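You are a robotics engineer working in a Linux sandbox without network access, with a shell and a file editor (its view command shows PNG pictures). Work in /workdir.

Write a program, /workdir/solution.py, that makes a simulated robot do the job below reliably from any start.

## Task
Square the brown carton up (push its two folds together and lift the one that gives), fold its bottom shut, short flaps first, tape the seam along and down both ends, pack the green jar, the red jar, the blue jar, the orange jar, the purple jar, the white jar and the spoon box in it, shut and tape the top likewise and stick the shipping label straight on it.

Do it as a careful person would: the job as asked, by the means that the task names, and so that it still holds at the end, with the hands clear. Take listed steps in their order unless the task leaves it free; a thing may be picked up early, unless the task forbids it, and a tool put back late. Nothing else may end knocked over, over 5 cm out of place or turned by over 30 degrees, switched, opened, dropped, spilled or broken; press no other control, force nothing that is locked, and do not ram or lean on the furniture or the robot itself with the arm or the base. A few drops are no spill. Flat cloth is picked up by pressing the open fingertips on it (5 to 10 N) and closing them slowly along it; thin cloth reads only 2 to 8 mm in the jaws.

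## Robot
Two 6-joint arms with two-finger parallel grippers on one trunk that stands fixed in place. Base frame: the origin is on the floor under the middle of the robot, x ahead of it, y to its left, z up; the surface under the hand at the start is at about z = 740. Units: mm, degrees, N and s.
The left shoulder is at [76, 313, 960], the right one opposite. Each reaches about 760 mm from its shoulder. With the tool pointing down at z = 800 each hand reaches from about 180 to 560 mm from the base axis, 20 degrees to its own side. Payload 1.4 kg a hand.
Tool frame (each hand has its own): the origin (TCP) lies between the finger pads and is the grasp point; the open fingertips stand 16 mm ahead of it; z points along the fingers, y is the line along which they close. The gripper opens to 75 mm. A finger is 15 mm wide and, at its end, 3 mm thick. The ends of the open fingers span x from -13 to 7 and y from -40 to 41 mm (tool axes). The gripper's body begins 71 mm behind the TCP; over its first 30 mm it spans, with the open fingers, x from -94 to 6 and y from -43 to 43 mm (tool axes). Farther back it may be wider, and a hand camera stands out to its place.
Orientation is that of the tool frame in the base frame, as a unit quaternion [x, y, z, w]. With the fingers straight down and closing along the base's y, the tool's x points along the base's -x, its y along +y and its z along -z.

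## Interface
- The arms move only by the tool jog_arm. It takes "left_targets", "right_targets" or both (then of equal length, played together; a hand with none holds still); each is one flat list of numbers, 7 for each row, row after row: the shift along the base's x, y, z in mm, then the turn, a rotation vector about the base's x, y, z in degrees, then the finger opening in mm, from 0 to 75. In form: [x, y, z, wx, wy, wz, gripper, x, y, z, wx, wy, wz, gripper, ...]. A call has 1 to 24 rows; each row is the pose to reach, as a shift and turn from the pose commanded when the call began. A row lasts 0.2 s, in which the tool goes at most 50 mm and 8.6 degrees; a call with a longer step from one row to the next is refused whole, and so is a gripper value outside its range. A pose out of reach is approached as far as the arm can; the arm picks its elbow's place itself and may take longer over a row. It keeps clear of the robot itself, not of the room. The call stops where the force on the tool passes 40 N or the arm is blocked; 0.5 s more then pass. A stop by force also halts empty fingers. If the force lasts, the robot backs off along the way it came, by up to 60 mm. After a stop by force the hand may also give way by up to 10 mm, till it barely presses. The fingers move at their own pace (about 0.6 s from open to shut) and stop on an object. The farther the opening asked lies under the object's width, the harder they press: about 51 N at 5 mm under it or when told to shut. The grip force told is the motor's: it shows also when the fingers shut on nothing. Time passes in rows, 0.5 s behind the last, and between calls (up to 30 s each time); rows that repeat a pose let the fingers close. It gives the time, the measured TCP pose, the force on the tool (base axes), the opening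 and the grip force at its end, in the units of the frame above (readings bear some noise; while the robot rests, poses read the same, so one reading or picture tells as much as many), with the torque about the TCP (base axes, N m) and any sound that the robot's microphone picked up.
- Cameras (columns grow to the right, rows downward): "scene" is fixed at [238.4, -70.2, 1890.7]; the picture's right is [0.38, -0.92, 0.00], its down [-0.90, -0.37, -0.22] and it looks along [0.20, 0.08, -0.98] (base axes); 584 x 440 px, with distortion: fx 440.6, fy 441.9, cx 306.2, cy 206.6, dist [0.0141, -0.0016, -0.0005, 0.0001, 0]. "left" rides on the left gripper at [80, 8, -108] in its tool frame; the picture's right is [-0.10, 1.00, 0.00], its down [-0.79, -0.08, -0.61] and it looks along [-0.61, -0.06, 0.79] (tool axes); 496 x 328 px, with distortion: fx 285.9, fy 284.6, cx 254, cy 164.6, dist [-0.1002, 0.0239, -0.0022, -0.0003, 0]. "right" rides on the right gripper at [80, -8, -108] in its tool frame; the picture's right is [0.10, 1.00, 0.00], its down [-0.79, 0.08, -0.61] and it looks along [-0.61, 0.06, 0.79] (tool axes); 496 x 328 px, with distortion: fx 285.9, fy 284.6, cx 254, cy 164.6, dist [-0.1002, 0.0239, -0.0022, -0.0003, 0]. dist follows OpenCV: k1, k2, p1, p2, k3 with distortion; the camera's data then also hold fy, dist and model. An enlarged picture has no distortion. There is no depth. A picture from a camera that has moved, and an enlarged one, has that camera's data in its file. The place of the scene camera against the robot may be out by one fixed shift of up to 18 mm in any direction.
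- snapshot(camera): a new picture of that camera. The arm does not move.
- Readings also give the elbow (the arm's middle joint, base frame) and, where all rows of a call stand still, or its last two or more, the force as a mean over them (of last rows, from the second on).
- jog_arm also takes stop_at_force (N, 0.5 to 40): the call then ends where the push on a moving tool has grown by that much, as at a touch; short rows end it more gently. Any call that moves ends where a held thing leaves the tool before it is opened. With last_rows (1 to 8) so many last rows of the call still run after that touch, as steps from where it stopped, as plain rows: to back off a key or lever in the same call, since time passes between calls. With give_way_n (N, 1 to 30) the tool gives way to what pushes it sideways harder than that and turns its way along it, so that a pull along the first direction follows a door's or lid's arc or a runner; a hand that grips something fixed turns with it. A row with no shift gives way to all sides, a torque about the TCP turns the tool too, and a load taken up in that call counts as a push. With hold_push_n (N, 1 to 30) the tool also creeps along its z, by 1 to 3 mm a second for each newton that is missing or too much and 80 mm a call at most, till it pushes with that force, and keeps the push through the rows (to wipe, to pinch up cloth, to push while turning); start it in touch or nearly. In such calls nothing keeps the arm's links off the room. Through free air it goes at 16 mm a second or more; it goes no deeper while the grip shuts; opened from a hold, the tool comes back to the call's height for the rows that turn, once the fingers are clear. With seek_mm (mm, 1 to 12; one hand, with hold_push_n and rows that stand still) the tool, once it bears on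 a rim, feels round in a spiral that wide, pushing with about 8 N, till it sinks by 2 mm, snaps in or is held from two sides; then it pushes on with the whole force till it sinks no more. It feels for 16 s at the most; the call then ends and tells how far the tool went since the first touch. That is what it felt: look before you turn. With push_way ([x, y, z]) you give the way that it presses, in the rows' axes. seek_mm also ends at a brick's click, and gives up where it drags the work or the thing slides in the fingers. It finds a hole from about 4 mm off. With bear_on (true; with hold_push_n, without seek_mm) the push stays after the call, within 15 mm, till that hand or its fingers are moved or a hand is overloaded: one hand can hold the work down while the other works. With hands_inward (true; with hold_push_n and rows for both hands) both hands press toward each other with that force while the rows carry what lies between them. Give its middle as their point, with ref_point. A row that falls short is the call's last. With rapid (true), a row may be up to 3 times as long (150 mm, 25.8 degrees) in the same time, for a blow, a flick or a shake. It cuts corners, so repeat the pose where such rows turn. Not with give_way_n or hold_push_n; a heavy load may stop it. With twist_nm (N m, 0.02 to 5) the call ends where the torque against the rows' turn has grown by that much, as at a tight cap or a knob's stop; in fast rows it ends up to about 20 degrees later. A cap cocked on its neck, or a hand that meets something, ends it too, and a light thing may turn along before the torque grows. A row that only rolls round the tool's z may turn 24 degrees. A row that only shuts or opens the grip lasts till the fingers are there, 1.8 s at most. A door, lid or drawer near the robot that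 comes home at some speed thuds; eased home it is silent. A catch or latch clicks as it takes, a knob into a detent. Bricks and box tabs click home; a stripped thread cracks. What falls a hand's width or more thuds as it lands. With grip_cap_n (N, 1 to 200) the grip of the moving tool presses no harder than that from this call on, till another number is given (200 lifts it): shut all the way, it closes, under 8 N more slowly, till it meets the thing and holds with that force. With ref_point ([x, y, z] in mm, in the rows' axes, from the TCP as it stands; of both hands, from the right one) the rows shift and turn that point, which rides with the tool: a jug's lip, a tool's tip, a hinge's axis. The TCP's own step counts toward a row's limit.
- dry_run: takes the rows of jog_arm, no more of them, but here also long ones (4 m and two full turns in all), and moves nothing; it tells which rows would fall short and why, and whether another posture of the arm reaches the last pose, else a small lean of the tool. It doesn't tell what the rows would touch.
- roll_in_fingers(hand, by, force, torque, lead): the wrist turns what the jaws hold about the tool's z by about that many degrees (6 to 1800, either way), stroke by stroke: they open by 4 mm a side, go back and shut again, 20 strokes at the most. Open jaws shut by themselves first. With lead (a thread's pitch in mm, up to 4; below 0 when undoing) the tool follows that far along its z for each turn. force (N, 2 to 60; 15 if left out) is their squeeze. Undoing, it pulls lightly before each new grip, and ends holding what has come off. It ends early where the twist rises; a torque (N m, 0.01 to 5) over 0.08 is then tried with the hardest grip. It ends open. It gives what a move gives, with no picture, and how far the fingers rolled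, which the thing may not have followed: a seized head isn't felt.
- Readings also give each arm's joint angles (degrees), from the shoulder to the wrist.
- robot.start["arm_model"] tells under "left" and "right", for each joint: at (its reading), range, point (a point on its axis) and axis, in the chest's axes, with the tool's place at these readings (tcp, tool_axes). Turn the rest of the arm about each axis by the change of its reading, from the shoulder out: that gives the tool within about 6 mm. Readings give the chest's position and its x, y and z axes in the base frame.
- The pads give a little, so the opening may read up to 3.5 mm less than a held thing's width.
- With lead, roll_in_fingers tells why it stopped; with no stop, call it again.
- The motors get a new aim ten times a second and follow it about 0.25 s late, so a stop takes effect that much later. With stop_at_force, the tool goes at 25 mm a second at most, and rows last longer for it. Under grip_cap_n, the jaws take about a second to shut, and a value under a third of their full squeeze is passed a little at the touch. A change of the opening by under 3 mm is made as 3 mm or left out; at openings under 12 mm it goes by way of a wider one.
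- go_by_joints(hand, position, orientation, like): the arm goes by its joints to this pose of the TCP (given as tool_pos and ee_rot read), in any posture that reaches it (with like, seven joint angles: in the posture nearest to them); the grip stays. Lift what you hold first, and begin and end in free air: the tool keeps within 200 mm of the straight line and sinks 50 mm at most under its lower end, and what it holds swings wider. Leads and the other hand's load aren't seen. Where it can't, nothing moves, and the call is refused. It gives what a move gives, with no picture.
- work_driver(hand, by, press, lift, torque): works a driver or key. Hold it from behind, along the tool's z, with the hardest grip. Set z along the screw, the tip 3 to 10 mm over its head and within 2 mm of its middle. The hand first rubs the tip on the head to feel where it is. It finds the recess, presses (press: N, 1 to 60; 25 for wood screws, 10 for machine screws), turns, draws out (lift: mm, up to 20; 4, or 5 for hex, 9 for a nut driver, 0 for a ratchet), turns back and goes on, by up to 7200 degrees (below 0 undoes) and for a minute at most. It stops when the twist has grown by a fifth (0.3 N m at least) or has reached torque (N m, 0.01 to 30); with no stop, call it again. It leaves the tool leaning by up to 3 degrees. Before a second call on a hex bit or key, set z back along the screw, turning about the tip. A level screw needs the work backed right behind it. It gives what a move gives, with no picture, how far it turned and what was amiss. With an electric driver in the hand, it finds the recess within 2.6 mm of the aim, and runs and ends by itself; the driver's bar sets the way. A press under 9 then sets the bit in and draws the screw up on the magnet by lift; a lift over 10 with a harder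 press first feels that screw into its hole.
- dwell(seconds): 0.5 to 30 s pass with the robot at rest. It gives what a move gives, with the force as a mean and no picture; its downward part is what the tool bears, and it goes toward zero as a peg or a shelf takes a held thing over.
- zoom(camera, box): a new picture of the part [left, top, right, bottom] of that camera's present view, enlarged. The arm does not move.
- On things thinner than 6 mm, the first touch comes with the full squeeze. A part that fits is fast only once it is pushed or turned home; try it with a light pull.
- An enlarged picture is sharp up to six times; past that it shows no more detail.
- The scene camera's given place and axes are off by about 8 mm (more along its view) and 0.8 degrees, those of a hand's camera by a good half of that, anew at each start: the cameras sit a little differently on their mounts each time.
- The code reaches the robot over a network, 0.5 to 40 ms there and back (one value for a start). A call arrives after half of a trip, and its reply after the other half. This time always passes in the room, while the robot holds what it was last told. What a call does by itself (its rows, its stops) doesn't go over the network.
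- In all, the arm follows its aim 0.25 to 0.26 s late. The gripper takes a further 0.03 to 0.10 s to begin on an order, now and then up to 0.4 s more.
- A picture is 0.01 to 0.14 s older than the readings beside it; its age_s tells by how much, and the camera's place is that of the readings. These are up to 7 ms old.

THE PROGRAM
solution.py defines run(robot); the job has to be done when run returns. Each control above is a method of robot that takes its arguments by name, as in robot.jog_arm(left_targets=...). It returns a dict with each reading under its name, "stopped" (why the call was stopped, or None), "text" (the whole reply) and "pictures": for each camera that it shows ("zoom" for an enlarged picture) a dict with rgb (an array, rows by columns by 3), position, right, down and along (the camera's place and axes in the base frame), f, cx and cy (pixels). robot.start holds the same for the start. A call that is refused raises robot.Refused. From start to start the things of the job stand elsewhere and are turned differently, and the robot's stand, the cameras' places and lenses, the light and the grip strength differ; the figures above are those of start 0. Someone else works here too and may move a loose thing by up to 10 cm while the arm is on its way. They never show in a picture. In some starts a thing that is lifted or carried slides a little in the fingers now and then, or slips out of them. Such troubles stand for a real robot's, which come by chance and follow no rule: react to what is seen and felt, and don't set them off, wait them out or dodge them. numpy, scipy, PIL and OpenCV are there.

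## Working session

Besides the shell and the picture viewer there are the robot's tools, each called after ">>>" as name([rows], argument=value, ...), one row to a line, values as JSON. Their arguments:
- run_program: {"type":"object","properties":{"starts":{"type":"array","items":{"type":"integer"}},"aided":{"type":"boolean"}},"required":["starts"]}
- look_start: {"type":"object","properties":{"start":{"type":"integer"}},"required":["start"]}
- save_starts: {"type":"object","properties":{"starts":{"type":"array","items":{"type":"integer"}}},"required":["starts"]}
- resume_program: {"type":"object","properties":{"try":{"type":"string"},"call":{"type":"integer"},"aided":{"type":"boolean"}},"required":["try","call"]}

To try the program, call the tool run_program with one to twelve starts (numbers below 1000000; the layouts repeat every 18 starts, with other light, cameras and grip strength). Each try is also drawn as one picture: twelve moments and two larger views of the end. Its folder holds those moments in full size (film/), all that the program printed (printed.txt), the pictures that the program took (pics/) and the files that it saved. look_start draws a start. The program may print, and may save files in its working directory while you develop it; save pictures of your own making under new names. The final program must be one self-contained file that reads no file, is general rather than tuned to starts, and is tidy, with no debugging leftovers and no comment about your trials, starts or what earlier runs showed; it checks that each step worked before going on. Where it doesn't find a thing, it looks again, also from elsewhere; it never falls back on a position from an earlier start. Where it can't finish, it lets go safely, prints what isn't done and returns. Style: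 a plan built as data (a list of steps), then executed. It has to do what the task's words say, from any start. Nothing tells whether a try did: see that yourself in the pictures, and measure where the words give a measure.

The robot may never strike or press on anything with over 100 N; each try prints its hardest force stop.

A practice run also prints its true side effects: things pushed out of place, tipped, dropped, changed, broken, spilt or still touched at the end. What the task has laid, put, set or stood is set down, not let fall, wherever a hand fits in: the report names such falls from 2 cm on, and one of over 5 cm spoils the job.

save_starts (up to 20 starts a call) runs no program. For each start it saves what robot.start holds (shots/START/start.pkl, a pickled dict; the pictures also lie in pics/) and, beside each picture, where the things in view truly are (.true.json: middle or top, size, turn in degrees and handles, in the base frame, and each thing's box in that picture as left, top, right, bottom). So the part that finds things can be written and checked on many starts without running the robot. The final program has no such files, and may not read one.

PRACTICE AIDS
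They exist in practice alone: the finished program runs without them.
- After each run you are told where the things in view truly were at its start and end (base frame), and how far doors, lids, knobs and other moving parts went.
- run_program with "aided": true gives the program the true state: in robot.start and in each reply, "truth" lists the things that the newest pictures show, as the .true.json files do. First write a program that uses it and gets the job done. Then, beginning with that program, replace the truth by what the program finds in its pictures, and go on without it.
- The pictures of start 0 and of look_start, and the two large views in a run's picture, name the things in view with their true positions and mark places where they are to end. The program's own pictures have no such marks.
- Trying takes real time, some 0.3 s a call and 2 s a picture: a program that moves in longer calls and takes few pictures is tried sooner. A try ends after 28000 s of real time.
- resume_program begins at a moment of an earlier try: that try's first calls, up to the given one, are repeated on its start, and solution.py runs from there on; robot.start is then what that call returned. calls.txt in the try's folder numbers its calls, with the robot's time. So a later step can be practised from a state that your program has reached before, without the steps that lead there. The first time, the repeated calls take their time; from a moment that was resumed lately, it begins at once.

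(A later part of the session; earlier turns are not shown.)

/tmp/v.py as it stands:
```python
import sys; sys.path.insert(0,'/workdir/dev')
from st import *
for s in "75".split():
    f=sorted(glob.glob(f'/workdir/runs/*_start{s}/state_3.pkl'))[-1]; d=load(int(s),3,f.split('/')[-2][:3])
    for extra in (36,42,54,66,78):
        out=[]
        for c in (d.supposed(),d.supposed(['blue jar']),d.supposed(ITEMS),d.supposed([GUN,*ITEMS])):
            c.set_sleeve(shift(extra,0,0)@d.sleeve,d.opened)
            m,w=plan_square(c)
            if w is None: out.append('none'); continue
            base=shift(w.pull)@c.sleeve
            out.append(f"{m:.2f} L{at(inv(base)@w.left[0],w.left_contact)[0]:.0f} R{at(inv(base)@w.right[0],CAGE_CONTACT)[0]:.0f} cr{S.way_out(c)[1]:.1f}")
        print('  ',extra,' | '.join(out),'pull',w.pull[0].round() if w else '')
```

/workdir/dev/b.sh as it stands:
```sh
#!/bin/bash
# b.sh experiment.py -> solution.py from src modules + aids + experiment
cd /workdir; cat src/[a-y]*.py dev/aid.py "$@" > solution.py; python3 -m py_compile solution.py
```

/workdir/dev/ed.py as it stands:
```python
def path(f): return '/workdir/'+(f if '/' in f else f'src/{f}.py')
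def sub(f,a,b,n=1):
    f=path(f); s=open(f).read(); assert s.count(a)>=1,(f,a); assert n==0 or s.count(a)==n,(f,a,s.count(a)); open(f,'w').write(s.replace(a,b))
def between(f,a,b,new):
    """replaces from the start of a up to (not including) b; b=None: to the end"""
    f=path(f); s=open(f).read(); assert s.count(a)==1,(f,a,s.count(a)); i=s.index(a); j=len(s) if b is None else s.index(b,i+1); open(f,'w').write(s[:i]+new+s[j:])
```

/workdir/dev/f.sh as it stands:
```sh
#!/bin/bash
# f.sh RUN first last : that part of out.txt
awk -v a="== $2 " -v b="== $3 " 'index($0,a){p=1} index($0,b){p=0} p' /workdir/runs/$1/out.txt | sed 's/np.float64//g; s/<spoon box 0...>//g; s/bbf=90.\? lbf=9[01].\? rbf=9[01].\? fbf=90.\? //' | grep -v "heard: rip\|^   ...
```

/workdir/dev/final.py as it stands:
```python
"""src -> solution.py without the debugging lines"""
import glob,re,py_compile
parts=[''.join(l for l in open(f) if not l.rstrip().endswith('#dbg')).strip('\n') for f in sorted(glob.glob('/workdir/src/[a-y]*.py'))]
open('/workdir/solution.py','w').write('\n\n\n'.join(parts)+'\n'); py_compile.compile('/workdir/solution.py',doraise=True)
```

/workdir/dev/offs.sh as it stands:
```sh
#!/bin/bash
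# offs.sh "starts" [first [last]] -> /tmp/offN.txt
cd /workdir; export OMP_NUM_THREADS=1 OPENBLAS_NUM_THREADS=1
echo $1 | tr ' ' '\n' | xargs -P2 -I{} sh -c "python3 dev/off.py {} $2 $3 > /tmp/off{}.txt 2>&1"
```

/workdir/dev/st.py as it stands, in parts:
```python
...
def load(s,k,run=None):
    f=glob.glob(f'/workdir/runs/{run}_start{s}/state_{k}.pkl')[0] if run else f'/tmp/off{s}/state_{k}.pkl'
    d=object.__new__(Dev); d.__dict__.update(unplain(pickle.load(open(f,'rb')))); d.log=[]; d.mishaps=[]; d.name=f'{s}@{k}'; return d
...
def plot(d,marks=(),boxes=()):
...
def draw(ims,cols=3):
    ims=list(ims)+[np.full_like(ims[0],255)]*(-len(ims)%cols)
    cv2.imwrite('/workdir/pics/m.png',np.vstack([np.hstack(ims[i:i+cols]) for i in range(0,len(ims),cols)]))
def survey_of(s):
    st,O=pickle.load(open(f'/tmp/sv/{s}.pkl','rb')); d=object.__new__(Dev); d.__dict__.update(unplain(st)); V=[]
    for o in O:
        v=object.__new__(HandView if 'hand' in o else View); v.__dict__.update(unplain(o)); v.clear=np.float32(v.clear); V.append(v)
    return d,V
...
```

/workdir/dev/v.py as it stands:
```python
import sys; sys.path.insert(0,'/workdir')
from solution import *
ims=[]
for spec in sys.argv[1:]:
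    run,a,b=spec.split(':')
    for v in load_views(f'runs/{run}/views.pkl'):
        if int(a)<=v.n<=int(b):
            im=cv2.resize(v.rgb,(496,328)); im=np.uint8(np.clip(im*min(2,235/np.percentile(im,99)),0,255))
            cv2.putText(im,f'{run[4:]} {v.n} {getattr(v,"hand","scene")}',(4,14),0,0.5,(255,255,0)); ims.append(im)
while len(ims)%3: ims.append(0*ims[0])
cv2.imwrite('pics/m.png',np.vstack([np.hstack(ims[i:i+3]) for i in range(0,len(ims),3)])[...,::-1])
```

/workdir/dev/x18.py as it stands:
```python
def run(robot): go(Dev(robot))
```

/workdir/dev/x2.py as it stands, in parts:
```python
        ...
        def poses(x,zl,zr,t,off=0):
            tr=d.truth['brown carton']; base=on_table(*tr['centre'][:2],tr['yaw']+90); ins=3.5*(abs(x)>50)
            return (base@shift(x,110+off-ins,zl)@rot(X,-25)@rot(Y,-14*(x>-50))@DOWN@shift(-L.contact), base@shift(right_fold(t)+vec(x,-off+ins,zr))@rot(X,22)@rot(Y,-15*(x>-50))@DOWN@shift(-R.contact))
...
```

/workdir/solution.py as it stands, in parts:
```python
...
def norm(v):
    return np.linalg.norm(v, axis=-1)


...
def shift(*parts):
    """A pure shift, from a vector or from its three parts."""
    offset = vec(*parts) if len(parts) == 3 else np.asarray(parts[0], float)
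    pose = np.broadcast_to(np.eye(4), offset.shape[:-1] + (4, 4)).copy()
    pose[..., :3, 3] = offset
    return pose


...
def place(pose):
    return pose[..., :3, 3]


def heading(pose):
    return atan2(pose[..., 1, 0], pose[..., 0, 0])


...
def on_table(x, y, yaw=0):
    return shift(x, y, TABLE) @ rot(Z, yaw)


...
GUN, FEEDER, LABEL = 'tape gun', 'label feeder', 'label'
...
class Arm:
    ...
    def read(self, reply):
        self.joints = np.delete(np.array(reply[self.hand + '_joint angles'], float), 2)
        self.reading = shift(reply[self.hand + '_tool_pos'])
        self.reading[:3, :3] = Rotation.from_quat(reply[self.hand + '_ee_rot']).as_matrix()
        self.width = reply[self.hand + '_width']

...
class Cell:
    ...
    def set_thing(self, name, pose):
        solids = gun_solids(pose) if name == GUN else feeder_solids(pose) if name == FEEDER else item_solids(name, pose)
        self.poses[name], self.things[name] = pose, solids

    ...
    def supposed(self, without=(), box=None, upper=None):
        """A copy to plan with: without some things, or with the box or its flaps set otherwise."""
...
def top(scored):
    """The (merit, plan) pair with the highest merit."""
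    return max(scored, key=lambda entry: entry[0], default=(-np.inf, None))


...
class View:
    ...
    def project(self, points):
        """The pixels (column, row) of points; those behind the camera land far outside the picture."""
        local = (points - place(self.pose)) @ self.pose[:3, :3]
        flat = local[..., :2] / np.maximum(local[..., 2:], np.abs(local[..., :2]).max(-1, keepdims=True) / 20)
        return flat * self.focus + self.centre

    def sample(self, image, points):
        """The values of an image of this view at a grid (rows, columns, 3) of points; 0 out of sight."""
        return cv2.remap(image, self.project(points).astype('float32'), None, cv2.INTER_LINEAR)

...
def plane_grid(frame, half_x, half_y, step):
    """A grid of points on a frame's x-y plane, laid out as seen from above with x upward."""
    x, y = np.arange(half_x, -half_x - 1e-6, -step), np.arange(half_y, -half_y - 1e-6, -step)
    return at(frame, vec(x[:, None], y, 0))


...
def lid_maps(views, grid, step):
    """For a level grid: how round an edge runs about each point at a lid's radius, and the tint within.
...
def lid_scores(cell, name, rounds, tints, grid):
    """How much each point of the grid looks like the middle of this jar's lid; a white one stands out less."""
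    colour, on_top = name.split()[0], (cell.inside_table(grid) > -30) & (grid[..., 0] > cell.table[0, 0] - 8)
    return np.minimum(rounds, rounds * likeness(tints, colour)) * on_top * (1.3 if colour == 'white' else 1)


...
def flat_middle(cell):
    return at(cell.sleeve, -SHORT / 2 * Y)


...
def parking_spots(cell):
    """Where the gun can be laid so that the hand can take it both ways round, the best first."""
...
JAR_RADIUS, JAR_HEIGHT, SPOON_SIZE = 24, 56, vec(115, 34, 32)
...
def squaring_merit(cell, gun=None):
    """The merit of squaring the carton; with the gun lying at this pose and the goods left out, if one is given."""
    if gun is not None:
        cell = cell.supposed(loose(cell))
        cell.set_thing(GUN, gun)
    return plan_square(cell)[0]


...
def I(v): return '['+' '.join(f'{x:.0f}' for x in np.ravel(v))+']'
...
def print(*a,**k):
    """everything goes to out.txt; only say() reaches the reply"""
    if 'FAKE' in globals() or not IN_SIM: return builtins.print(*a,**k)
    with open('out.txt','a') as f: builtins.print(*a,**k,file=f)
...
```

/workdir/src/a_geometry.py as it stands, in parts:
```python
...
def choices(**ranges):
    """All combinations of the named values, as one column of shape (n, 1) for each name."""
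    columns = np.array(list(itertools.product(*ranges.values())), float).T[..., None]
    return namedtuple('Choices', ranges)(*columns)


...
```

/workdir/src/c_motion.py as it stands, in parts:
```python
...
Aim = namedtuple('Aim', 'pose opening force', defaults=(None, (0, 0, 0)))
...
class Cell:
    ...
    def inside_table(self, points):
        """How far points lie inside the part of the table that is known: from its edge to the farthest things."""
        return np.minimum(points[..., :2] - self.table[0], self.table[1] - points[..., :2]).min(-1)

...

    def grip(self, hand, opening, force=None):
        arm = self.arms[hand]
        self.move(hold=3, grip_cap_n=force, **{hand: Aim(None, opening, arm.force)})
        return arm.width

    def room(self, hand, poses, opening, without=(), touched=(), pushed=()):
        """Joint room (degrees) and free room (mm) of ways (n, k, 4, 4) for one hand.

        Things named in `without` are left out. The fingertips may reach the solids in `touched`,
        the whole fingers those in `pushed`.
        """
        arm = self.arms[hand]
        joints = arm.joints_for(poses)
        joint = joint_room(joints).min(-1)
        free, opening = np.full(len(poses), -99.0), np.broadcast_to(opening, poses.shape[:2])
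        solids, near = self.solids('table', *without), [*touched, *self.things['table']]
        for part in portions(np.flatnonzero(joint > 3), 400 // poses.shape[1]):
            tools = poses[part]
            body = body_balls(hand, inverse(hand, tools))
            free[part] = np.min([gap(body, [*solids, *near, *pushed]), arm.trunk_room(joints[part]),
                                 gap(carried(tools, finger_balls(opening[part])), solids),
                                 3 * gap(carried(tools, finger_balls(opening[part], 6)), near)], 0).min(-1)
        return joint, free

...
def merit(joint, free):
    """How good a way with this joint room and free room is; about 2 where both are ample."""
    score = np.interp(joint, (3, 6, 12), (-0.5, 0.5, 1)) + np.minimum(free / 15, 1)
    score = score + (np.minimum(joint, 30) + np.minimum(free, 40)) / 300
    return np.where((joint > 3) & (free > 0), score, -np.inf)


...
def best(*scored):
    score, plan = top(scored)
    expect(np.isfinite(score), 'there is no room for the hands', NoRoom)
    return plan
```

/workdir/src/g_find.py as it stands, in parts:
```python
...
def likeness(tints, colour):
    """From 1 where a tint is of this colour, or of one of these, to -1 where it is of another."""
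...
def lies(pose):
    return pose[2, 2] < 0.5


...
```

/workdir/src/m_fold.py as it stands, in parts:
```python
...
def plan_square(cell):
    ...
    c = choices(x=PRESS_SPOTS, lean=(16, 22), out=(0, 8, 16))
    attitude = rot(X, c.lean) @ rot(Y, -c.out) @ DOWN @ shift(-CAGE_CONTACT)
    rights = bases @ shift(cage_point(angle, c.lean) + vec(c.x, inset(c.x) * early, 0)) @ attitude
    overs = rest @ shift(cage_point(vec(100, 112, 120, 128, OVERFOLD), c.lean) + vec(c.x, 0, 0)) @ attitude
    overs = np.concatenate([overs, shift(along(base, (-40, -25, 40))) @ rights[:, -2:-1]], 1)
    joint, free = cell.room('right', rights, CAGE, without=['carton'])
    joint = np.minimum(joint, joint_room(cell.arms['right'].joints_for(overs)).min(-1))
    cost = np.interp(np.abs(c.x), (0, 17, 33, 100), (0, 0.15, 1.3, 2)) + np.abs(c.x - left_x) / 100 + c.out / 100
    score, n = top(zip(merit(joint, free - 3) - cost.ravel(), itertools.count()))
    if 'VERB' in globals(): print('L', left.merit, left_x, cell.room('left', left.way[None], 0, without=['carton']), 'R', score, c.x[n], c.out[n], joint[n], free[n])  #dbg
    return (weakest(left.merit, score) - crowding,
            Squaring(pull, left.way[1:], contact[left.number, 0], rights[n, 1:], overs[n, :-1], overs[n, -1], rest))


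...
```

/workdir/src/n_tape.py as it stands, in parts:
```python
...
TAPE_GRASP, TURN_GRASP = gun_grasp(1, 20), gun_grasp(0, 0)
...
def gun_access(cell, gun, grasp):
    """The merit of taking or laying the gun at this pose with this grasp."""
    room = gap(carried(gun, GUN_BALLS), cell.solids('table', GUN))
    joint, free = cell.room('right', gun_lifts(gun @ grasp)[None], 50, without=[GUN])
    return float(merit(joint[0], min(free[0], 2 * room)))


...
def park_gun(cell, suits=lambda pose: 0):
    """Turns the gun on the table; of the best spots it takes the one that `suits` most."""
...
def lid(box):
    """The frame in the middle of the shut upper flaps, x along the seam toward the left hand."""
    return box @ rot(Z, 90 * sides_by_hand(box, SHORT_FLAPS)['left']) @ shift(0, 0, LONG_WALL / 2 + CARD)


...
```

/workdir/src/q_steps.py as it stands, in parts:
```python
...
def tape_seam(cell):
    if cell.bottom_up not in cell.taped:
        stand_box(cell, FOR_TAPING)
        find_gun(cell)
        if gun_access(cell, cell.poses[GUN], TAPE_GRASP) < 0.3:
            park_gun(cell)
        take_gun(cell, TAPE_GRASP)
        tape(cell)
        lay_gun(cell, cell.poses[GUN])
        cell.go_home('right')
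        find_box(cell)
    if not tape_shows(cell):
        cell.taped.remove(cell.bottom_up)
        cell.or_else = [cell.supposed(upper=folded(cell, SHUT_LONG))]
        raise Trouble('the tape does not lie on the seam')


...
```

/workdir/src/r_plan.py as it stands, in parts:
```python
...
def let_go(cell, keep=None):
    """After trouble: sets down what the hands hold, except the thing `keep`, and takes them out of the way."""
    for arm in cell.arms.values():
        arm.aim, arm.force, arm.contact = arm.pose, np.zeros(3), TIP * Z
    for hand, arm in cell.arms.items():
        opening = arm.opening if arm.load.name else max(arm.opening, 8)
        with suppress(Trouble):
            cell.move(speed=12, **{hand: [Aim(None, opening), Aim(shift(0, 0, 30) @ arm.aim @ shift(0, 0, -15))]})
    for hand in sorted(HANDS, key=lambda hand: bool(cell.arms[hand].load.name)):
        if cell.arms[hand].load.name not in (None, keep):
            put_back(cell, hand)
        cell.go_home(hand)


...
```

```bash
cd /workdir; W=250 dev/f.sh 070_start91 15 16 | head -24; cat > /tmp/t3.py <<'E'
import sys; sys.path.insert(0,'/workdir/dev'); sys.path.insert(0,'/workdir')
from st import *
import solution as S, numpy as np, glob
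import builtins
ims=[]
for s in (82,):
    d,V=survey_of(s)
    V=[v for v in V if hasattr(v,'hand')]
    mid=flat_middle(d)
    d.table=np.array([(d.table[0,0], mid[1]-200),(place(d.board)[0]+120, mid[1]+540)])
    low, high = np.maximum(d.table[0], d.table[1] - 740), d.table[1]
    region = on_table(*(low + high) / 2)
    grid = plane_grid(region @ shift(0, 0, JAR_HEIGHT), 320, 400, 2)
    r,t=lid_maps(V,grid,2); name='white jar'
    sc=lid_scores(d,name,r,t,grid); p=grid.reshape(-1,3)[sc.argmax()]
    s2=(sc*(norm(grid-p)>30)); q=grid.reshape(-1,3)[s2.argmax()]
    builtins.print(p,q,d.table,{n:I(place(x)) for n,x in d.poses.items()})
    for v in V[-12:]:
        im=v.rgb[...,::-1].copy()
        for x,c in((p,(0,0,255)),(q,(255,0,0))): cv2.circle(im,tuple(np.int32(v.project(x)).tolist()),3,c,-1)
        if v.sample(v.clear,q[None,None])[0,0]>0.5: ims.append(im)
draw(ims[:3])
E
cd /tmp; python3 /tmp/t3.py
```

```text
== 15 pack the spoon box [call 737 t=1337 real 1487 cpu 154 mem 268]
pack spoon box Hold(lean=-8, offset=44, depth=5) 1.55 1.22
item check True [-0.8  0.   0. ]
[746] ['stopped in row 1 (left hand): the held thing left the tool; the commanded pose is now the measured one']
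pack the spoon box: stopped in row 1 (left hand): the held thing left the tool; the commanded pose is now the measured one
     lw=90 rw=90? ltf=-49 rtf=-50? [456 24 787] y-81 t90
renewed left [ 0.6  0.5 -0.2] [ 0.2  0.  -0.3] [ 0.6  0.5 -0.2] [ 0.2  0.  -0.3]
renewed right [ 0.4 -0.7  0.9] [-0.   0.4  0.1] [ 0.1 -0.4 -0.3] [-0.   0.4  0.1]
[755] ['heard: thud']
<box 0.63 skew -1>seen [-48 -4 -50 -0]   box [388 8 789] [98] err [2 1 -2] yaw -0.5     lw=90 rw=90 ltf=-49 rtf=-50 [456 24 787] y-81 t90
pack the spoon box: there is no room for the hands
     lw=90 rw=90 ltf=-49 rtf=-50 [456 24 787] y-81 t90
<box 0.63 skew -0>seen [-49 -3 -50 -1]   box [388 7 789] [98] err [3 1 -2] yaw -0.5     lw=90 rw=90 ltf=-49 rtf=-50 [456 24 787] y-81 t90
pack the spoon box: there is no room for the hands
     lw=90 rw=90 ltf=-49 rtf=-50 [456 24 787] y-81 t90
<box 0.63 skew -0>seen [-50 -3 -50 -2]   box [388 7 789] [98] err [2 1 -2] yaw -0.2     lw=90 rw=90 ltf=-49 rtf=-50 [456 24 787] y-81 t90
pack the spoon box: there is no room for the hands
     lw=90 rw=90 ltf=-49 rtf=-50 [456 24 787] y-81 t90
<box 0.63 skew 0>seen [-49 -3 -51 -0]   box [388 8 789] [98] err [1 1 -2] yaw -0.2     lw=90 rw=90 ltf=-49 rtf=-50 [456 24 787] y-81 t90
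pack the spoon box: there is no room for the hands
     lw=90 rw=90 ltf=-49 rtf=-50 [456 24 787] y-81 t90
<box 0.63 skew -0>seen [-50 -3 -50 -1]   box [388 8 789] [98] err [2 1 -2] yaw -0.2     lw=90 rw=90 ltf=-49 rtf=-50 [456 24 787] y-81 t90
pack the spoon box: there is no room for the hands
     lw=90 rw=90 ltf=-49 rtf=-50 [456 24 787] y-81 t90
[522.4 362.4 796. ] [190.4 530.4 796. ] [[ 188.  -147.6]
 [ 748.7  592.4]] {'tape gun': '[322 -185 769]', 'label feeder': '[463 -326 815]', 'green jar': '[320 336 740]', 'red jar': '[256 448 740]', 'blue jar': '[430 340 740]', 'orange jar': '[406 422 740]', 'purple jar': '[540 240 740]', 'white jar': '[522 362 740]', 'spoon box': '[634 367 740]'}
```

View /workdir/pics/m.png

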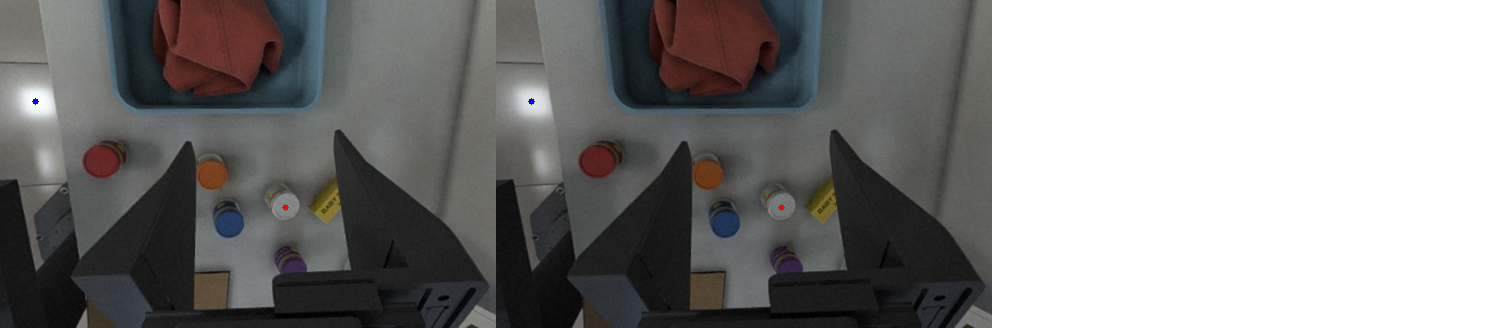

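```bash
cd /workdir; cat > /tmp/e.py <<'E'
import sys; sys.path.insert(0,'/workdir/dev')
from ed import *
between('g_find','def lid_scores(','def lies(','''def lid_scores(cell, name, rounds, tints, grid):
    """How much each point of the grid looks like the middle of this jar's lid.

    A white one stands out less, and at the table's edge a glare on the floor may pass for it.
    """
    colour, from_edge = name.split()[0], grid[..., 0] - cell.table[0, 0]
    scores = np.minimum(rounds, rounds * likeness(tints, colour)) * (cell.inside_table(grid) > -30) * (from_edge > -8)
    return scores * np.where(from_edge > 10, 1.3, 0.9) if colour == 'white' else scores


''')
E
python3 /tmp/e.py; grep -n "def lies" -B14 -A3 src/g_find.py; sed -n 174,192p runs/070_start91/out.txt | cut -c1-400; sed -n 744,757p runs/070_start91/calls.txt | cut -c1-250; python3 dev/v.py 070_start91:743:768 | tail -3
```

```text
182-        return Found(moved(near, *numbers[:3]), agreement > 0.66, numbers[3:] + angles, agreement)
183-    return search
184-
185-
186-def lid_scores(cell, name, rounds, tints, grid):
187-    """How much each point of the grid looks like the middle of this jar's lid.
188-
189-    A white one stands out less, and at the table's edge a glare on the floor may pass for it.
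190-    """
191-    colour, from_edge = name.split()[0], grid[..., 0] - cell.table[0, 0]
192-    scores = np.minimum(rounds, rounds * likeness(tints, colour)) * (cell.inside_table(grid) > -30) * (from_edge > -8)
193-    return scores * np.where(from_edge > 10, 1.3, 0.9) if colour == 'white' else scores
194-
195-
196:def lies(pose):
197-    return pose[2, 2] < 0.5
198-
199-
== 15 pack the spoon box [call 737 t=1337 real 1487 cpu 154 mem 268]
<spoon box 0.97>pack spoon box Hold(lean=-8, offset=44, depth=5) 1.55 1.22
<spoon box 0.97>item check True [-0.8  0.   0. ]
[746] ['stopped in row 1 (left hand): the held thing left the tool; the commanded pose is now the measured one']
pack the spoon box: stopped in row 1 (left hand): the held thing left the tool; the commanded pose is now the measured one
   at play:535 < move:504 < grip:565 < pick_up:1724 < take_item:2605 < pack_item:2670 < pack:3060 < attempt:3157 [746]
     lw=90 rw=90? bbf=90? lbf=90 rbf=90? fbf=90? ltf=-49 rtf=-50? [456 24 787] y-81 t90
renewed left [ 0.6  0.5 -0.2] [ 0.2  0.  -0.3] [ 0.6  0.5 -0.2] [ 0.2  0.  -0.3]
renewed right [ 0.4 -0.7  0.9] [-0.   0.4  0.1] [ 0.1 -0.4 -0.3] [-0.   0.4  0.1]
[755] ['heard: thud']
<box 0.63 skew -1>seen [-48 -4 -50 -0]<spoon box 0.00>   box [388 8 789] [98] err [2 1 -2] yaw -0.5     lw=90 rw=90 bbf=90? lbf=90? rbf=90? fbf=90? ltf=-49 rtf=-50 [456 24 787] y-81 t90
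<spoon box 0.94><spoon box 0.97>pack the spoon box: there is no room for the hands
   at expect:35 < make_room:2822 < pack:3052 < attempt:3157 [770]
     lw=90 rw=90 bbf=90? lbf=90? rbf=90? fbf=90? ltf=-49 rtf=-50 [456 24 787] y-81 t90
<box 0.63 skew -0>seen [-49 -3 -50 -1]<spoon box 0.38>   box [388 7 789] [98] err [3 1 -2] yaw -0.5     lw=90 rw=90 bbf=90? lbf=90? rbf=90? fbf=90? ltf=-49 rtf=-50 [456 24 787] y-81 t90
pack the spoon box: there is no room for the hands
   at expect:35 < make_room:2822 < pack:3052 < attempt:3157 [784]
     lw=90 rw=90 bbf=90? lbf=90? rbf=90? fbf=90? ltf=-49 rtf=-50 [456 24 787] y-81 t90
<box 0.63 skew -0>seen [-50 -3 -50 -2]<spoon box 0.38>   box [388 7 789] [98] err [2 1 -2] yaw -0.2     lw=90 rw=90 bbf=90? lbf=90? rbf=90? fbf=90? ltf=-49 rtf=-50 [456 24 787] y-81 t90
744 1349.6 s snapshot
745 1351.6 s jog_arm
746 1354.7 s jog_arm
747 1354.7 s snapshot
748 1356.3 s jog_arm
749 1357.8 s jog_arm
750 1362.0 s jog_arm
751 1362.8 s go_by_joints
752 1363.9 s jog_arm
753 1364.6 s go_by_joints
754 1364.6 s snapshot
755 1367.3 s jog_arm
756 1368.3 s dwell
757 1368.3 s snapshot
```

View /workdir/pics/m.png

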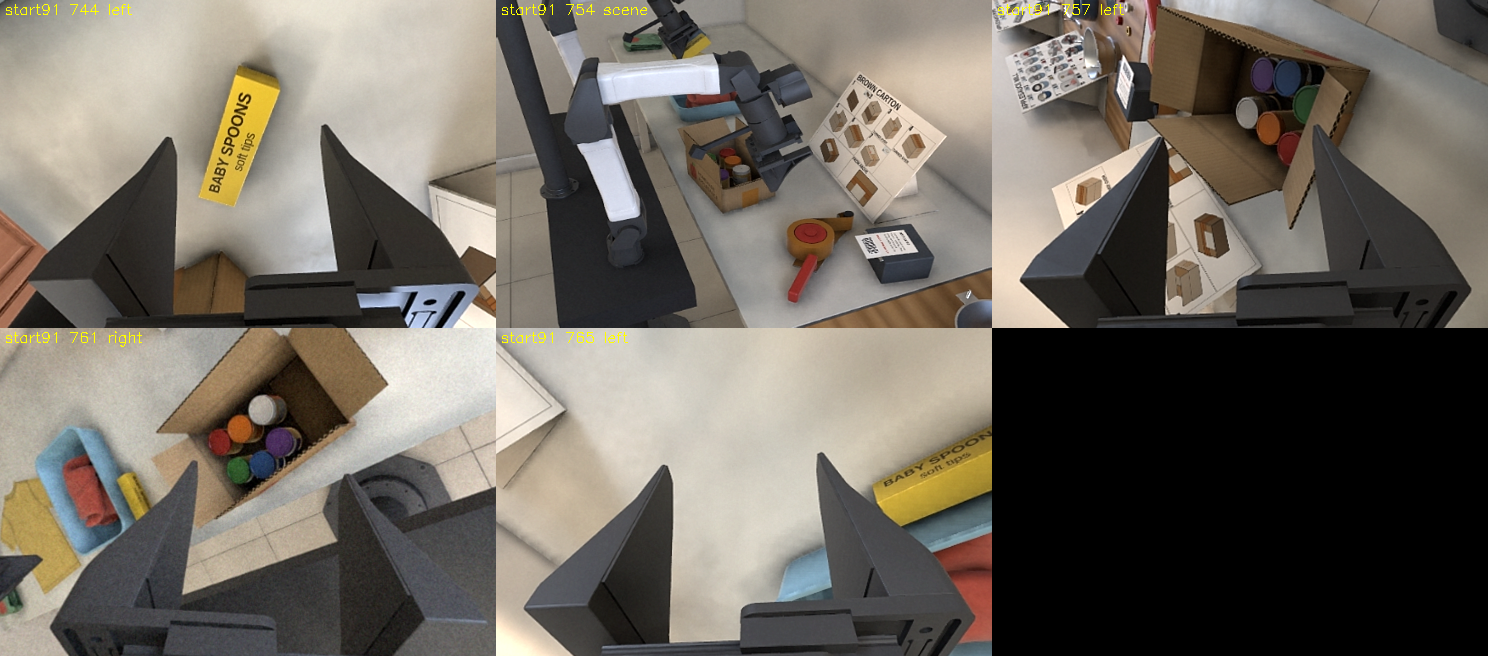

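```bash
cd /workdir; cat > /tmp/e.py <<'E'
import sys; sys.path.insert(0,'/workdir/dev')
from ed import *
between('c_motion','    def grip(self','    def room(','''    def grip(self, hand, opening, force=None):
        """Moves the fingers. A thing that shifts as they meet it may stop the call, which is then made once more."""
        arm = self.arms[hand]
        close = partial(self.move, hold=3, grip_cap_n=force, **{hand: Aim(arm.aim, opening, arm.force)})
        try:
            close()
        except Trouble:
            close()
        return arm.width

''')
sub('r_plan',"arm.opening if arm.load.name else max(arm.opening, 8)","arm.opening if arm.load.name else min(arm.width + 8, 75)")
E
python3 /tmp/e.py; grep -n "missed" -B6 -A8 runs/070_start90/out.txt runs/070_start106/out.txt | cut -c1-260 | sed 's/runs.070_start//; s/bbf.*fbf=[0-9?]*//'
```

```text
90/out.txt-126-[564] down |L p[363 80 785] e[0 1 0] F[-0.2 -0.2 -0.3] w46
90/out.txt-127-<box 0.60 skew -0>seen [-52 -2 -52 2]<spoon box 0.00>   box [396 -2 789] [98] err [1 -2 -2] yaw 0.2     lw=89 rw=89?  ltf=-51 rtf=-50 [474 11 787] y-82 t90
90/out.txt-128-   packed g[85 26 28]t0 seen [85 25]
90/out.txt-129-== 10 pack the red jar [call 576 t=1019 real 1149 cpu 118 mem 273]
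90/out.txt-130-pack red jar Hold(lean=8, offset=0, depth=10) 2.15 1.72
90/out.txt-131-item check True [ 0. -2.  0.]
90/out.txt:132:pack the red jar: the hand missed the red jar
90/out.txt-133-   at pick_up:1726 < take_item:2605 < pack_item:2670 < pack:3060 < attempt:3157 [586]
90/out.txt-134-     lw=89 rw=89?  ltf=-51 rtf=-50? [474 11 787] y-82 t90
90/out.txt-135-<box 0.59 skew -0>seen [-54 -2 -52 3]<spoon box 0.00>   box [398 -2 789] [98] err [1 -3 -2] yaw 0.2     lw=89 rw=89  ltf=-51 rtf=-50 [474 11 787] y-82 t90
90/out.txt-136-pack red jar Hold(lean=8, offset=0, depth=10) 2.18 1.72
90/out.txt-137-item check True [1. 0. 0.]
90/out.txt-138-[624] held lifted [-2 1 28] t0 w 45.4
90/out.txt-139-strayed 0 [628] held carried [1 -3 29] t10 w 45.4
90/out.txt-140-[630] down |L p[415 87 789] e[2 -0 1] F[-0.8  0.2  0.5] w45
--
106/out.txt-141-item check above False [ -4. -16.   0.]
106/out.txt-142-[614] held lifted [1 1 26] t0 w 45.5
106/out.txt-143-[617] held carried [2 -1 25] t1 w 45.5
106/out.txt-144-[619] down |L p[410 218 787] e[1 -1 2] F[ 2.4 -4.1 -3.8] w46
106/out.txt-145-pack blue jar Hold(lean=8, offset=0, depth=10) 2.11 1.36
106/out.txt-146-item check True [1. 1. 0.]
106/out.txt:147:pack the blue jar: the hand missed the blue jar
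106/out.txt-148-   at pick_up:1726 < take_item:2605 < pack_item:2670 < pack:3060 < attempt:3157 [632]
106/out.txt-149-     lw=91 rw=91?  ltf=-50 rtf=-50? [512 -10 787] y-88 t90
106/out.txt-150-<box 0.62 skew 1>seen [-54 0 -52 -2]<spoon box 0.57>   box [434 -13 789] [92] err [-1 1 -2] yaw 0.2     lw=91 rw=91  ltf=-50 rtf=-50 [512 -10 787] y-88 t90
106/out.txt-151-move blue jar left Hold(lean=-15, offset=0, depth=20.5) 1.54 2.09 [407 275 783]
106/out.txt-152-item check above False [155. 155.   0.]
106/out.txt-153-[669] held lifted [-3 1 28] t0 w 45.8
106/out.txt-154-[672] held carried [-1 0 27] t1 w 45.8
106/out.txt-155-[674] down |L p[403 275 768] e[-0 0 1] F[-0.3 -0.3 -1.1] w46
```

```bash
cd /workdir; dev/b.sh dev/x18.py; (dev/offs.sh "101 61" 3 4; tail -3 /tmp/off101.txt /tmp/off61.txt); python3 dev/final.py; cat > dev/lint.py <<'E'
"""undefined and unused names in solution.py"""
import ast,builtins,symtable,re,collections
src=open('/workdir/solution.py').read(); top=symtable.symtable(src,'s','exec')
defined={s.get_name() for s in top.get_symbols() if s.is_assigned() or s.is_imported() or s.is_namespace()}
def walk(t):
    for s in t.get_symbols():
        n=s.get_name()
        if s.is_global() and s.is_referenced() and n not in defined and not hasattr(builtins,n): print('undefined',n,'in',t.get_name())
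        if t.get_type()=='function' and s.is_local() and not s.is_referenced() and not s.is_parameter() and not n.startswith(('_','.')) and not any(n in [x.get_name() for x in c.get_symbols()] for c in t.get_children()): print('unused local',n,'in',t.get_name())
    for c in t.get_children(): walk(c)
walk(top)
words=collections.Counter(re.findall(r'\w+',src))
for n in sorted(defined|set(re.findall(r'def (\w+)',src))|set(re.findall(r'self\.(\w+)',src))):
    if words[n]<2 and n!='run': print('unused',n)
print(len(src.splitlines()),'lines; long:',sum(len(l)>125 for l in src.splitlines()), 'cell attrs:',sorted(set(re.findall(r'cell\.(\w+)',src))-set(re.findall(r'self\.(\w+)',src))-set(re.findall(r'def (\w+)',src))))
E
python3 dev/lint.py; grep -n "print(" solution.py
```

```text
unused local depths in finger_edges
unused local thick in finger_edges
unused local back in finger_edges
unused local share in move
unused local start in play
unused local share in play
undefined scored in top
unused local errors in adjust
unused local side in genexpr
unused local patches in map_clutter
unused local points in map_clutter
unused local way in carry
unused local sides in carry
unused local aims in carry
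unused local angles in fold_parts
unused local back in push_flaps
unused local score in plan_tuck
unused local angles in tuck_flaps
unused local feeder in take_label
unused local shade in shade_merit
3124 lines; long: 6 cell attrs: []
3112:            print(f'{step.name}: {trouble}')
3122:            print('Not done:', '; '.join(step.name for step in PLAN[number:]))
3124:    print('The carton is packed, taped and labelled.')
tail: option used in invalid context -- 3
```

```bash
cd /workdir; tail -n 4 /tmp/off101.txt; tail -n 5 /tmp/off61.txt; cp solution.py dev/final_071.py
```

```text
spots [0] [-17] 0.76
tips (0, np.float64(0.0))
done []
memory 121 cpu 5
== 3 square the carton up [call 223 t=329 real 0 cpu 0 mem 94]
square the carton up: there is no room for the hands
   at expect:33 < best:736 < park_gun:2318 < square:2993 < attempt:3172 [226]
FAILED 3 square the carton up ['there is no room for the hands']
memory 114 cpu 2
```

```bash
cd /workdir; cat src/n_tape.py
```

```text
# ---------------------------------------------------------------------------------------------
# The tape gun. Its frame lies in the middle of the handle, x toward the roller, and z is up
# while it lies on the table.
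# ---------------------------------------------------------------------------------------------

GUN_LEVEL, HANDLE_WIDTH = 29, 22
ROLLER = vec(235, -32, 0)
GUN_BALLS = np.array([(x, 0, 0, 17) for x in (-42, -15, 15, 45)]
                     + [(128.7 + 34 * cos(a), 28.3 + 34 * sin(a), z, 21) for a in range(0, 360, 45) for z in (-9, 9)]
                     + [(x, y, z, 10) for x, y in ((80, -15), (150, -22), (195, -25), (222, -15), (235, -32))
                        for z in (-19, 17)])


def gun_solids(gun):
    return [block(gun, (-58, -11, -GUN_LEVEL), (75, 11, 18)), drum(gun @ shift(128.7, 28.3, -GUN_LEVEL), 54, 60),
            block(gun, (150, -45, -GUN_LEVEL), (248, 10, 26))]


def gun_grasp(turned, lean, reach=30):
    """The tool's pose on the handle; `turned` puts the hand's camera on the roller's side."""
    return shift(reach, 0, -19) @ rot(Y, -np.asarray(lean)) @ rot(Z, 180 * turned) @ DOWN @ shift(0, 0, -TIP)


TAPE_GRASP, TURN_GRASP = gun_grasp(1, 20), gun_grasp(0, 0)


# The stations of a strip up one end, along the seam and down the other end: the roller's way along
# the seam and its height over the lid, the handle's elevation, and the push along and upward.
# At the corners the push turns later than the way, or the roller would be caught under them.
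TAPE_WAY = np.array([
    (-151, -40, 92, 0, 0), (-126, -52, 92, 0, 0), (-126, -52, 92, 7, 0), (-126, -45, 92, 7, 2.5),
    (-126, -15, 90, 6.5, 2.5), (-126, -5, 90, 5, 2.5), (-120, 8, 90, 4.5, 2), (-104, 13, 90, 2.5, 0),
    (-98, 12.5, 90, 2, -7), (-55, 12.5, 90, 1.5, -7.5), (-5, 12.5, 88, 1.5, -7.5), (30, 12.5, 72, 1.5, -7.5),
    (65, 12.5, 54, 1.5, -7.5), (98, 12.5, 46, 1.5, -7), (106, 12.5, 45, 2, -5), (124, 4, 43, 2, -3.5),
    (128, -10, 41, 0, -2.5), (126, -12, 40, -7, -2), (126, -52, 40, -7, -2), (134, -52, 66, -4, 0),
    (161, -42, 66, 0, 0), (165, 20, 66, 0, 0)])
STUCK, CLIMBED, TACKED, CROSSED, ROUNDED, DOWN_END, CUT = 2, 7, 10, 12, 16, 18, 19
ON_FIRST_END = -117


def tape_way(seam):
    """The gun's poses and pushes at the stations; `seam` lies on the shut flaps, x the way of travel."""
    way, up, raised, ahead, upward = TAPE_WAY.T
    guns = seam @ shift(way, 0, up) @ rot(Y, 180 - raised) @ rot(X, -90) @ shift(-ROLLER)
    return guns, along(seam, vec(ahead, 0, upward))


def gun_lifts(grasps):
    """Ways down onto the handle for these tool poses."""
    return shift(0, 0, vec(70, 40, 20, 0)) @ grasps


def gun_access(cell, gun, grasp):
    """The merit of taking or laying the gun at this pose with this grasp."""
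    room = gap(carried(gun, GUN_BALLS), cell.solids('table', GUN))
    joint, free = cell.room('right', gun_lifts(gun @ grasp)[None], 50, without=[GUN])
    return float(merit(joint[0], min(free[0], 2 * room)))


def parking_spots(cell):
    """Where the gun can be laid so that the hand can take it both ways round, the best first."""
    c = choices(turn=range(30, 100, 10), x=range(-90, 91, 30), y=range(-120, 61, 20))
    spots = cell.gun_home @ shift(c.x, c.y, 0) @ rot(Z, c.turn)
    room = gap(carried(spots[:, 0], GUN_BALLS), cell.solids('table', GUN))
    overhang = np.maximum(0, 50 - cell.inside_table(at(spots[:, 0], (128.7, 28.3, 0))))
    cost = 1 - np.clip(room / 30, 0, 1) + overhang / 20 + (np.hypot(c.x, c.y + 120) / 500 + c.turn / 400).ravel()
    ways = np.concatenate([gun_lifts(spots @ grasp) for grasp in (TURN_GRASP, TAPE_GRASP)], 1)
    return [spots[option.number, 0]
            for option in cell.options('right', ways, 50, np.where(room > 8, cost, np.inf), without=[GUN])]


def take_gun(cell, grasp):
    gun = cell.poses[GUN]
    cell.travel('right', gun_lifts(gun @ grasp)[0], 50)
    found = gun_search(cell)([take_view(cell, 'right')], gun, 0)
    print('gun check', found.sure, I(place(found.pose) - place(gun)))  #dbg
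    expect(found.sure and norm(place(found.pose - gun)) < 10, 'the tape gun is no longer where it was')
    pick_up(cell, 'right', Load(GUN, gun_lifts(gun @ grasp), 50, grasp, HANDLE_WIDTH, 4.6, vec(120, 12, 0), GUN_BALLS))


def lay_gun(cell, gun):
    way = gun_lifts(gun @ cell.arms['right'].load.grasp)
    cell.travel('right', way[0])
    put_down(cell, 'right', way, 50, way[:1])


def park_gun(cell, suits=lambda pose: 0):
    """Turns the gun on the table; of the best spots it takes the one that `suits` most."""
    spots = parking_spots(cell)[:30]
    spot = best(*((suits(spot) - number / 100, spot) for number, spot in enumerate(spots)))
    print('park', len(spots), I(place(spot)), I(heading(spot)))  #dbg
    take_gun(cell, TURN_GRASP)
    lay_gun(cell, spot)
    find_gun(cell)


def lid(box):
    """The frame in the middle of the shut upper flaps, x along the seam toward the left hand."""
    return box @ rot(Z, 90 * sides_by_hand(box, SHORT_FLAPS)['left']) @ shift(0, 0, LONG_WALL / 2 + CARD)


def lid_solid(seam):
    return block(seam, (-LONG / 2 - CARD, -SHORT / 2 - CARD, -LONG_WALL), (LONG / 2 + CARD, SHORT / 2 + CARD, 0))


# Fingertips coming down on the lid: their heights and, where each takes one of the long flaps,
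# their opening and the force that the flaps need.
DESCENT, SPREAD, FLAP_SPRINGS = vec(75, 38, 25, 12, 0), vec(66, 66, 54, 46, 42), vec(0, 0, 4, 8, 11)


def press_options(cell, hand, seam, spots, opening, others, count=1):
    """The best ways for fingertips to come down on one of these spots of the lid, clear of the other arm's balls."""
    shut = not np.any(opening)
    c = choices(spot=range(len(spots)), spin=range(0, 360, 30 if shut else 180), lean=range(-60, 61, 15),
                tilt=range(-60, 61, 20) if shut else (0,))
    x, y = np.array(spots, float)[c.spot.astype(int)].transpose(2, 0, 1)
    poses = seam @ shift(x, y, DESCENT) @ rot(X, c.tilt) @ rot(Y, c.lean) @ rot(Z, c.spin) @ DOWN @ shift(-1, 0, -TIP)
    kept = []
    for option in cell.options(hand, poses, opening, np.hypot(c.lean, c.tilt) / 150, without=['carton'],
                               touched=[lid_solid(seam)]):
        if len(kept) >= count and option.merit < kept[count - 1].merit:
            break
        apart = arms_apart(others[::2, None], arm_balls(hand, option.way[::4], np.max(opening))).min()
        if apart > 8:
            kept.append(option._replace(merit=option.merit - max(0, 0.9 - apart / 35)))
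            kept.sort(key=lambda option: -option.merit)
    return kept[:count]


def bear_down(cell, hand, option, force, springs=(0, 0, 0, 0, 0)):
    """From the start of a way, comes down on the lid, which resists with the forces `springs`, and stays there."""
    aims = [Aim(pose, opening, -spring * Z) for pose, opening, spring in zip(option.way, option.opening, springs)]
    cell.move(speed=10, **{hand: [*aims, Aim(None, None, -0.8 * force * Z)]})
    cell.press(hand, -Z, force, most=8)
    cell.st('borne', [hand])  #dbg
    expect(norm(at(cell.arms[hand].pose - option.way[-1], TIP * Z)) < 32, f'the {hand} hand slid off the lid')


def let_up(cell, hand, sideways=0 * Z):
    pose = cell.arms[hand].aim
    cell.move(speed=12, **{hand: [Aim(None), Aim(shift(0, 0, 12) @ pose), Aim(shift(sideways + 60 * Z) @ pose)]})


def plan_tape(cell):
    """The merit of taping the box where it stands, and the left hand's two holds."""
    arm, seam = cell.arms['right'], lid(cell.box)
    guns, _ = tape_way(seam)
    poses = guns @ TAPE_GRASP
    balls = np.concatenate([arm_balls('right', poses, HANDLE_WIDTH), carried(guns, GUN_BALLS)], -2)
    joints = arm.joints_for(poses)
    score = merit(joint_room(joints).min(), min(gap(balls, cell.solids('carton', GUN)).min(),
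                                                arm.trunk_room(joints).min()))
    if np.isfinite(score):
        first = press_options(cell, 'left', seam, [(72, 0), (86, 0)], SPREAD, balls[:TACKED + 1])
        second = press_options(cell, 'left', seam, [(x, -55) for x in (-70, -25, 25)], 0,
                               balls[CROSSED:] + vec(0, 0, 0, 12))
        if first and second:
            return weakest(score, first[0].merit, second[0].merit), (first[0], second[0])
    return -np.inf, None


def tape(cell):
    """Runs a strip over the seam with the gun in the right hand, feeling for the box's two ends.

    The left hand holds the flaps shut till the strip does, then the box, and takes up the roller's push.
    """
    left, right, start = cell.arms['left'], cell.arms['right'], cell.box
    first, second = best(plan_tape(cell))
    ahead = along(lid(start), X)
    print('tape', [o.merit.round(2) for o in (first, second)])  #dbg

    def roll(station, end, share=0, speed=8, hold=1):
        seam = lid(cell.box)
        guns, pushes = (part[station + 1:end + 1] for part in tape_way(seam))
        ways = {'right': [Aim(gun @ TAPE_GRASP, None, push) for gun, push in zip(guns, pushes)]}
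        if share:
            ways['left'] = [Aim(None, None, left.force * Z - share * (push @ ahead) * ahead) for push in pushes]
        cell.move(speed=speed, hold=hold, **ways)
        tape_rep(cell, seam, end, 230 * (end in (TACKED, DOWN_END, CUT)))  #dbg
        return at(inv(seam) @ right.pose, right.contact)

    cell.travel('left', first.way[0], first.opening[0])
    expect_unmoved(cell)
    bear_down(cell, 'left', first, 21, FLAP_SPRINGS * (cell.upper != SHUT))
    cell.or_else = [cell.supposed()]
    cell.set_box(upper=SHUT)
    cell.travel('right', tape_way(lid(start))[0][0] @ TAPE_GRASP)
    held_rep(cell, 'right', 'at start')  #dbg
    right.contact, cell.sounds = at(inv(TAPE_GRASP), ROLLER), ''
    slid = roll(-1, STUCK, 0.7, speed=10, hold=4)[0] - ON_FIRST_END
    if abs(slid) > 10:
        cell.set_box(shift(slid * ahead) @ cell.box)
        roll(STUCK - 1, STUCK, 0.7, hold=4)
    roll(STUCK, CLIMBED, 0.7, speed=7)
    cell.catch_up('right', Z)
    expect('rip' in cell.sounds, 'the tape did not stick')
    roll(CLIMBED, TACKED, 0.7)
    cell.or_else = []
    let_up(cell, 'left', 40 * ahead)
    cell.go_home('left')
    roll(TACKED, CROSSED, speed=9)
    second = second._replace(way=shift(place(cell.box - start)) @ second.way)
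    cell.travel('left', second.way[0], 0)
    bear_down(cell, 'left', second, 16)
    for station in (CROSSED, *[ROUNDED - 3] * 4):
        if roll(station, ROUNDED, 0.6)[2] < -3:
            break
        cell.set_box(shift(14 * ahead) @ cell.box)
    cell.catch_up('right', -Z)
    for station in (ROUNDED, DOWN_END - 1, DOWN_END - 1):
        depth = -roll(station, DOWN_END, 0.6)[2]
        roll(DOWN_END, CUT, 0.6)
        if 'snap' in cell.sounds:
            break
        cell.set_box(shift(-4 * ahead) @ cell.box)
    roll(CUT, CUT + 1, 0.6)
    let_up(cell, 'left')
    cell.go_home('left')
    roll(CUT + 1, CUT + 2, speed=15)
    right.contact = TIP * Z
    expect('snap' in cell.sounds, 'the tape was not cut')
    expect(depth > 36, 'the tape did not go down the far end')
    cell.taped.add(cell.bottom_up)


def tape_shows(cell):
    """Whether the last views show a strip that lies on both flaps all along the seam."""
    grid, shown = at(lid(cell.box), vec(np.arange(-100, 101, 10)[:, None], vec(-47, -11, 11, 47), 0)), False
    for view in (cell.scene, *cell.views):
        brown, clear = view.sample(view.tints(), grid)[..., :2].sum(-1), view.sample(view.clear, grid) > 0.99
        shown = shown | (brown[:, 1:3] - brown[:, ::3] > 0.25) & clear[:, 1:3] & clear[:, ::3]
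    print('tape shows', shown.mean(0) * 100)  #dbg
    return shown.mean(0).min() > 0.7
```

```bash
cd /workdir; cat > /tmp/t1.py <<'E'
import sys; sys.path.insert(0,'/workdir/dev'); sys.path.insert(0,'/workdir')
from st import *
import solution as S, numpy as np, glob, builtins
P=builtins.print
import os; os.system('dev/b.sh dev/x18.py')
E
dev/b.sh dev/x18.py; cat > /tmp/t1.py <<'E'
import sys; sys.path.insert(0,'/workdir/dev'); sys.path.insert(0,'/workdir')
from st import *
import solution as S, numpy as np, glob, builtins
P=builtins.print
f=sorted(glob.glob('/workdir/runs/*_start61/state_3.pkl'))[-1]; run=f.split('/')[-2][:3]
d=load(61,3,run)
sp=parking_spots(d); P(len(sp),I(place(d.poses[GUN])),heading(d.poses[GUN]),d.table)
ims=[plot(d)]
for s in sp[:30]:
    P(I(place(s)),I(heading(s)),round(squaring_merit(d,s),2),end='; ')
for s in sp[:2]:
    c=d.supposed(); c.set_thing(GUN,s); ims.append(plot(c))
draw(ims)
E
cd /tmp; python3 /tmp/t1.py
```

```text
2 [267 -328 769] 0.28124999999999994 [[ 140.  -538.6]
 [ 618.2  336.6]]
[268 -448 769] [50] -inf; [268 -428 769] [40] -inf; 
```

View /workdir/pics/m.png

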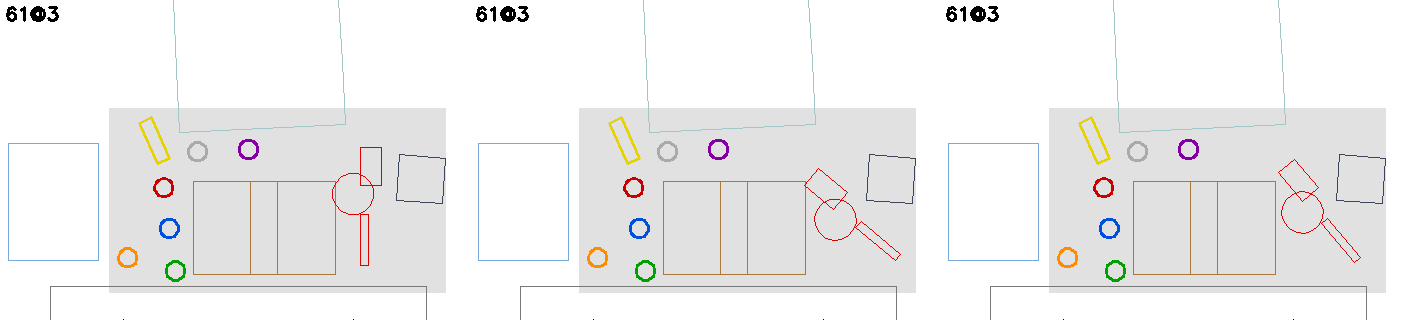

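```bash
cd /workdir; cat > /tmp/e.py <<'E'
import sys; sys.path.insert(0,'/workdir/dev')
from ed import *
sub('m_fold',"zip(merit(joint, free - 3) - cost.ravel(), itertools.count())","zip(merit(joint, free) - 0.4 * (free < 3) - cost.ravel(), itertools.count())")
sub('n_tape','''def parking_spots(cell):
    """Where the gun can be laid so that the hand can take it both ways round, the best first."""
    c = choices(turn=range(30, 100, 10), x''','''def parking_spots(cell, grasps, turns):
    """Where the gun can be laid, turned by one of these angles, so that the hand has these grasps, the best first."""
    c = choices(turn=turns, x''')
sub('n_tape',"for grasp in (TURN_GRASP, TAPE_GRASP)], 1)","for grasp in grasps], 1)")
sub('n_tape','''def park_gun(cell, suits=lambda pose: 0):
    """Turns the gun on the table; of the best spots it takes the one that `suits` most."""
    spots = parking_spots(cell)[:30]
    spot = best(*((suits(spot) - number / 100, spot) for number, spot in enumerate(spots)))
''','''def park_gun(cell, suits):
    """Lays the gun on the spot that `suits` most, if possible so that it can be taken both ways round."""
    spots = [*enumerate(parking_spots(cell, (TURN_GRASP, TAPE_GRASP), range(30, 100, 10))[:30]),
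             *enumerate(parking_spots(cell, (TURN_GRASP,), range(-10, 30, 10))[:12], 50)]
    spot = best(*((suits(spot) - number / 100, spot) for number, spot in spots))
''')
sub('q_steps',"            park_gun(cell)\n","            park_gun(cell, lambda pose: min(0.3, gun_access(cell, pose, TAPE_GRASP)))\n")
E
python3 /tmp/e.py; dev/b.sh dev/x18.py; cat dev/offs.sh; time dev/offs.sh "61 101 99 91 105 104" 3 7; for s in 61 101 99 91 105 104; do echo "-- $s"; grep -h "^park\|^spots\|FAILED\|^done\|^tape \[" /tmp/off$s.txt | tr '\n' '|'; echo; done
```

```text
#!/bin/bash
# offs.sh "starts" [first [last]] -> /tmp/offN.txt
cd /workdir; export OMP_NUM_THREADS=1 OPENBLAS_NUM_THREADS=1
echo $1 | tr ' ' '\n' | xargs -P2 -I{} sh -c "python3 dev/off.py {} $2 $3 > /tmp/off{}.txt 2>&1"
-- 61
park 14 [357 -327 769] [-10]|spots [33] [17] 1.05|park 24 [268 -428 769] [90]|tape [np.float64(1.93), np.float64(1.84)]|done []|
-- 101
park 22 [320 -318 769] [90]|spots [0] [-17] 0.76|tape [np.float64(1.93), np.float64(1.02)]|done []|
-- 99
park 31 [292 -307 769] [89]|spots [0] [-0] 1.32|tape [np.float64(1.93), np.float64(1.02)]|done []|
-- 91
park 42 [395 -421 769] [44]|spots [-0] [-0] 1.83|tape [np.float64(1.93), np.float64(1.85)]|done []|
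-- 105
park 37 [380 -505 769] [38]|spots [33] [-0] 1.44|tape [np.float64(1.93), np.float64(1.71)]|done []|
-- 104
spots [-0] [-17] 1.2|park 42 [398 -398 769] [68]|tape [np.float64(1.93), np.float64(1.04)]|done []|
real	3m15.468s
user	6m3.399s
sys	0m4.262s
```

```bash
cd /workdir; python3 dev/final.py; python3 dev/lint.py | grep -v "unused local"; cp solution.py dev/final_071.py
```

```text
undefined scored in top
3125 lines; long: 6 cell attrs: []
```

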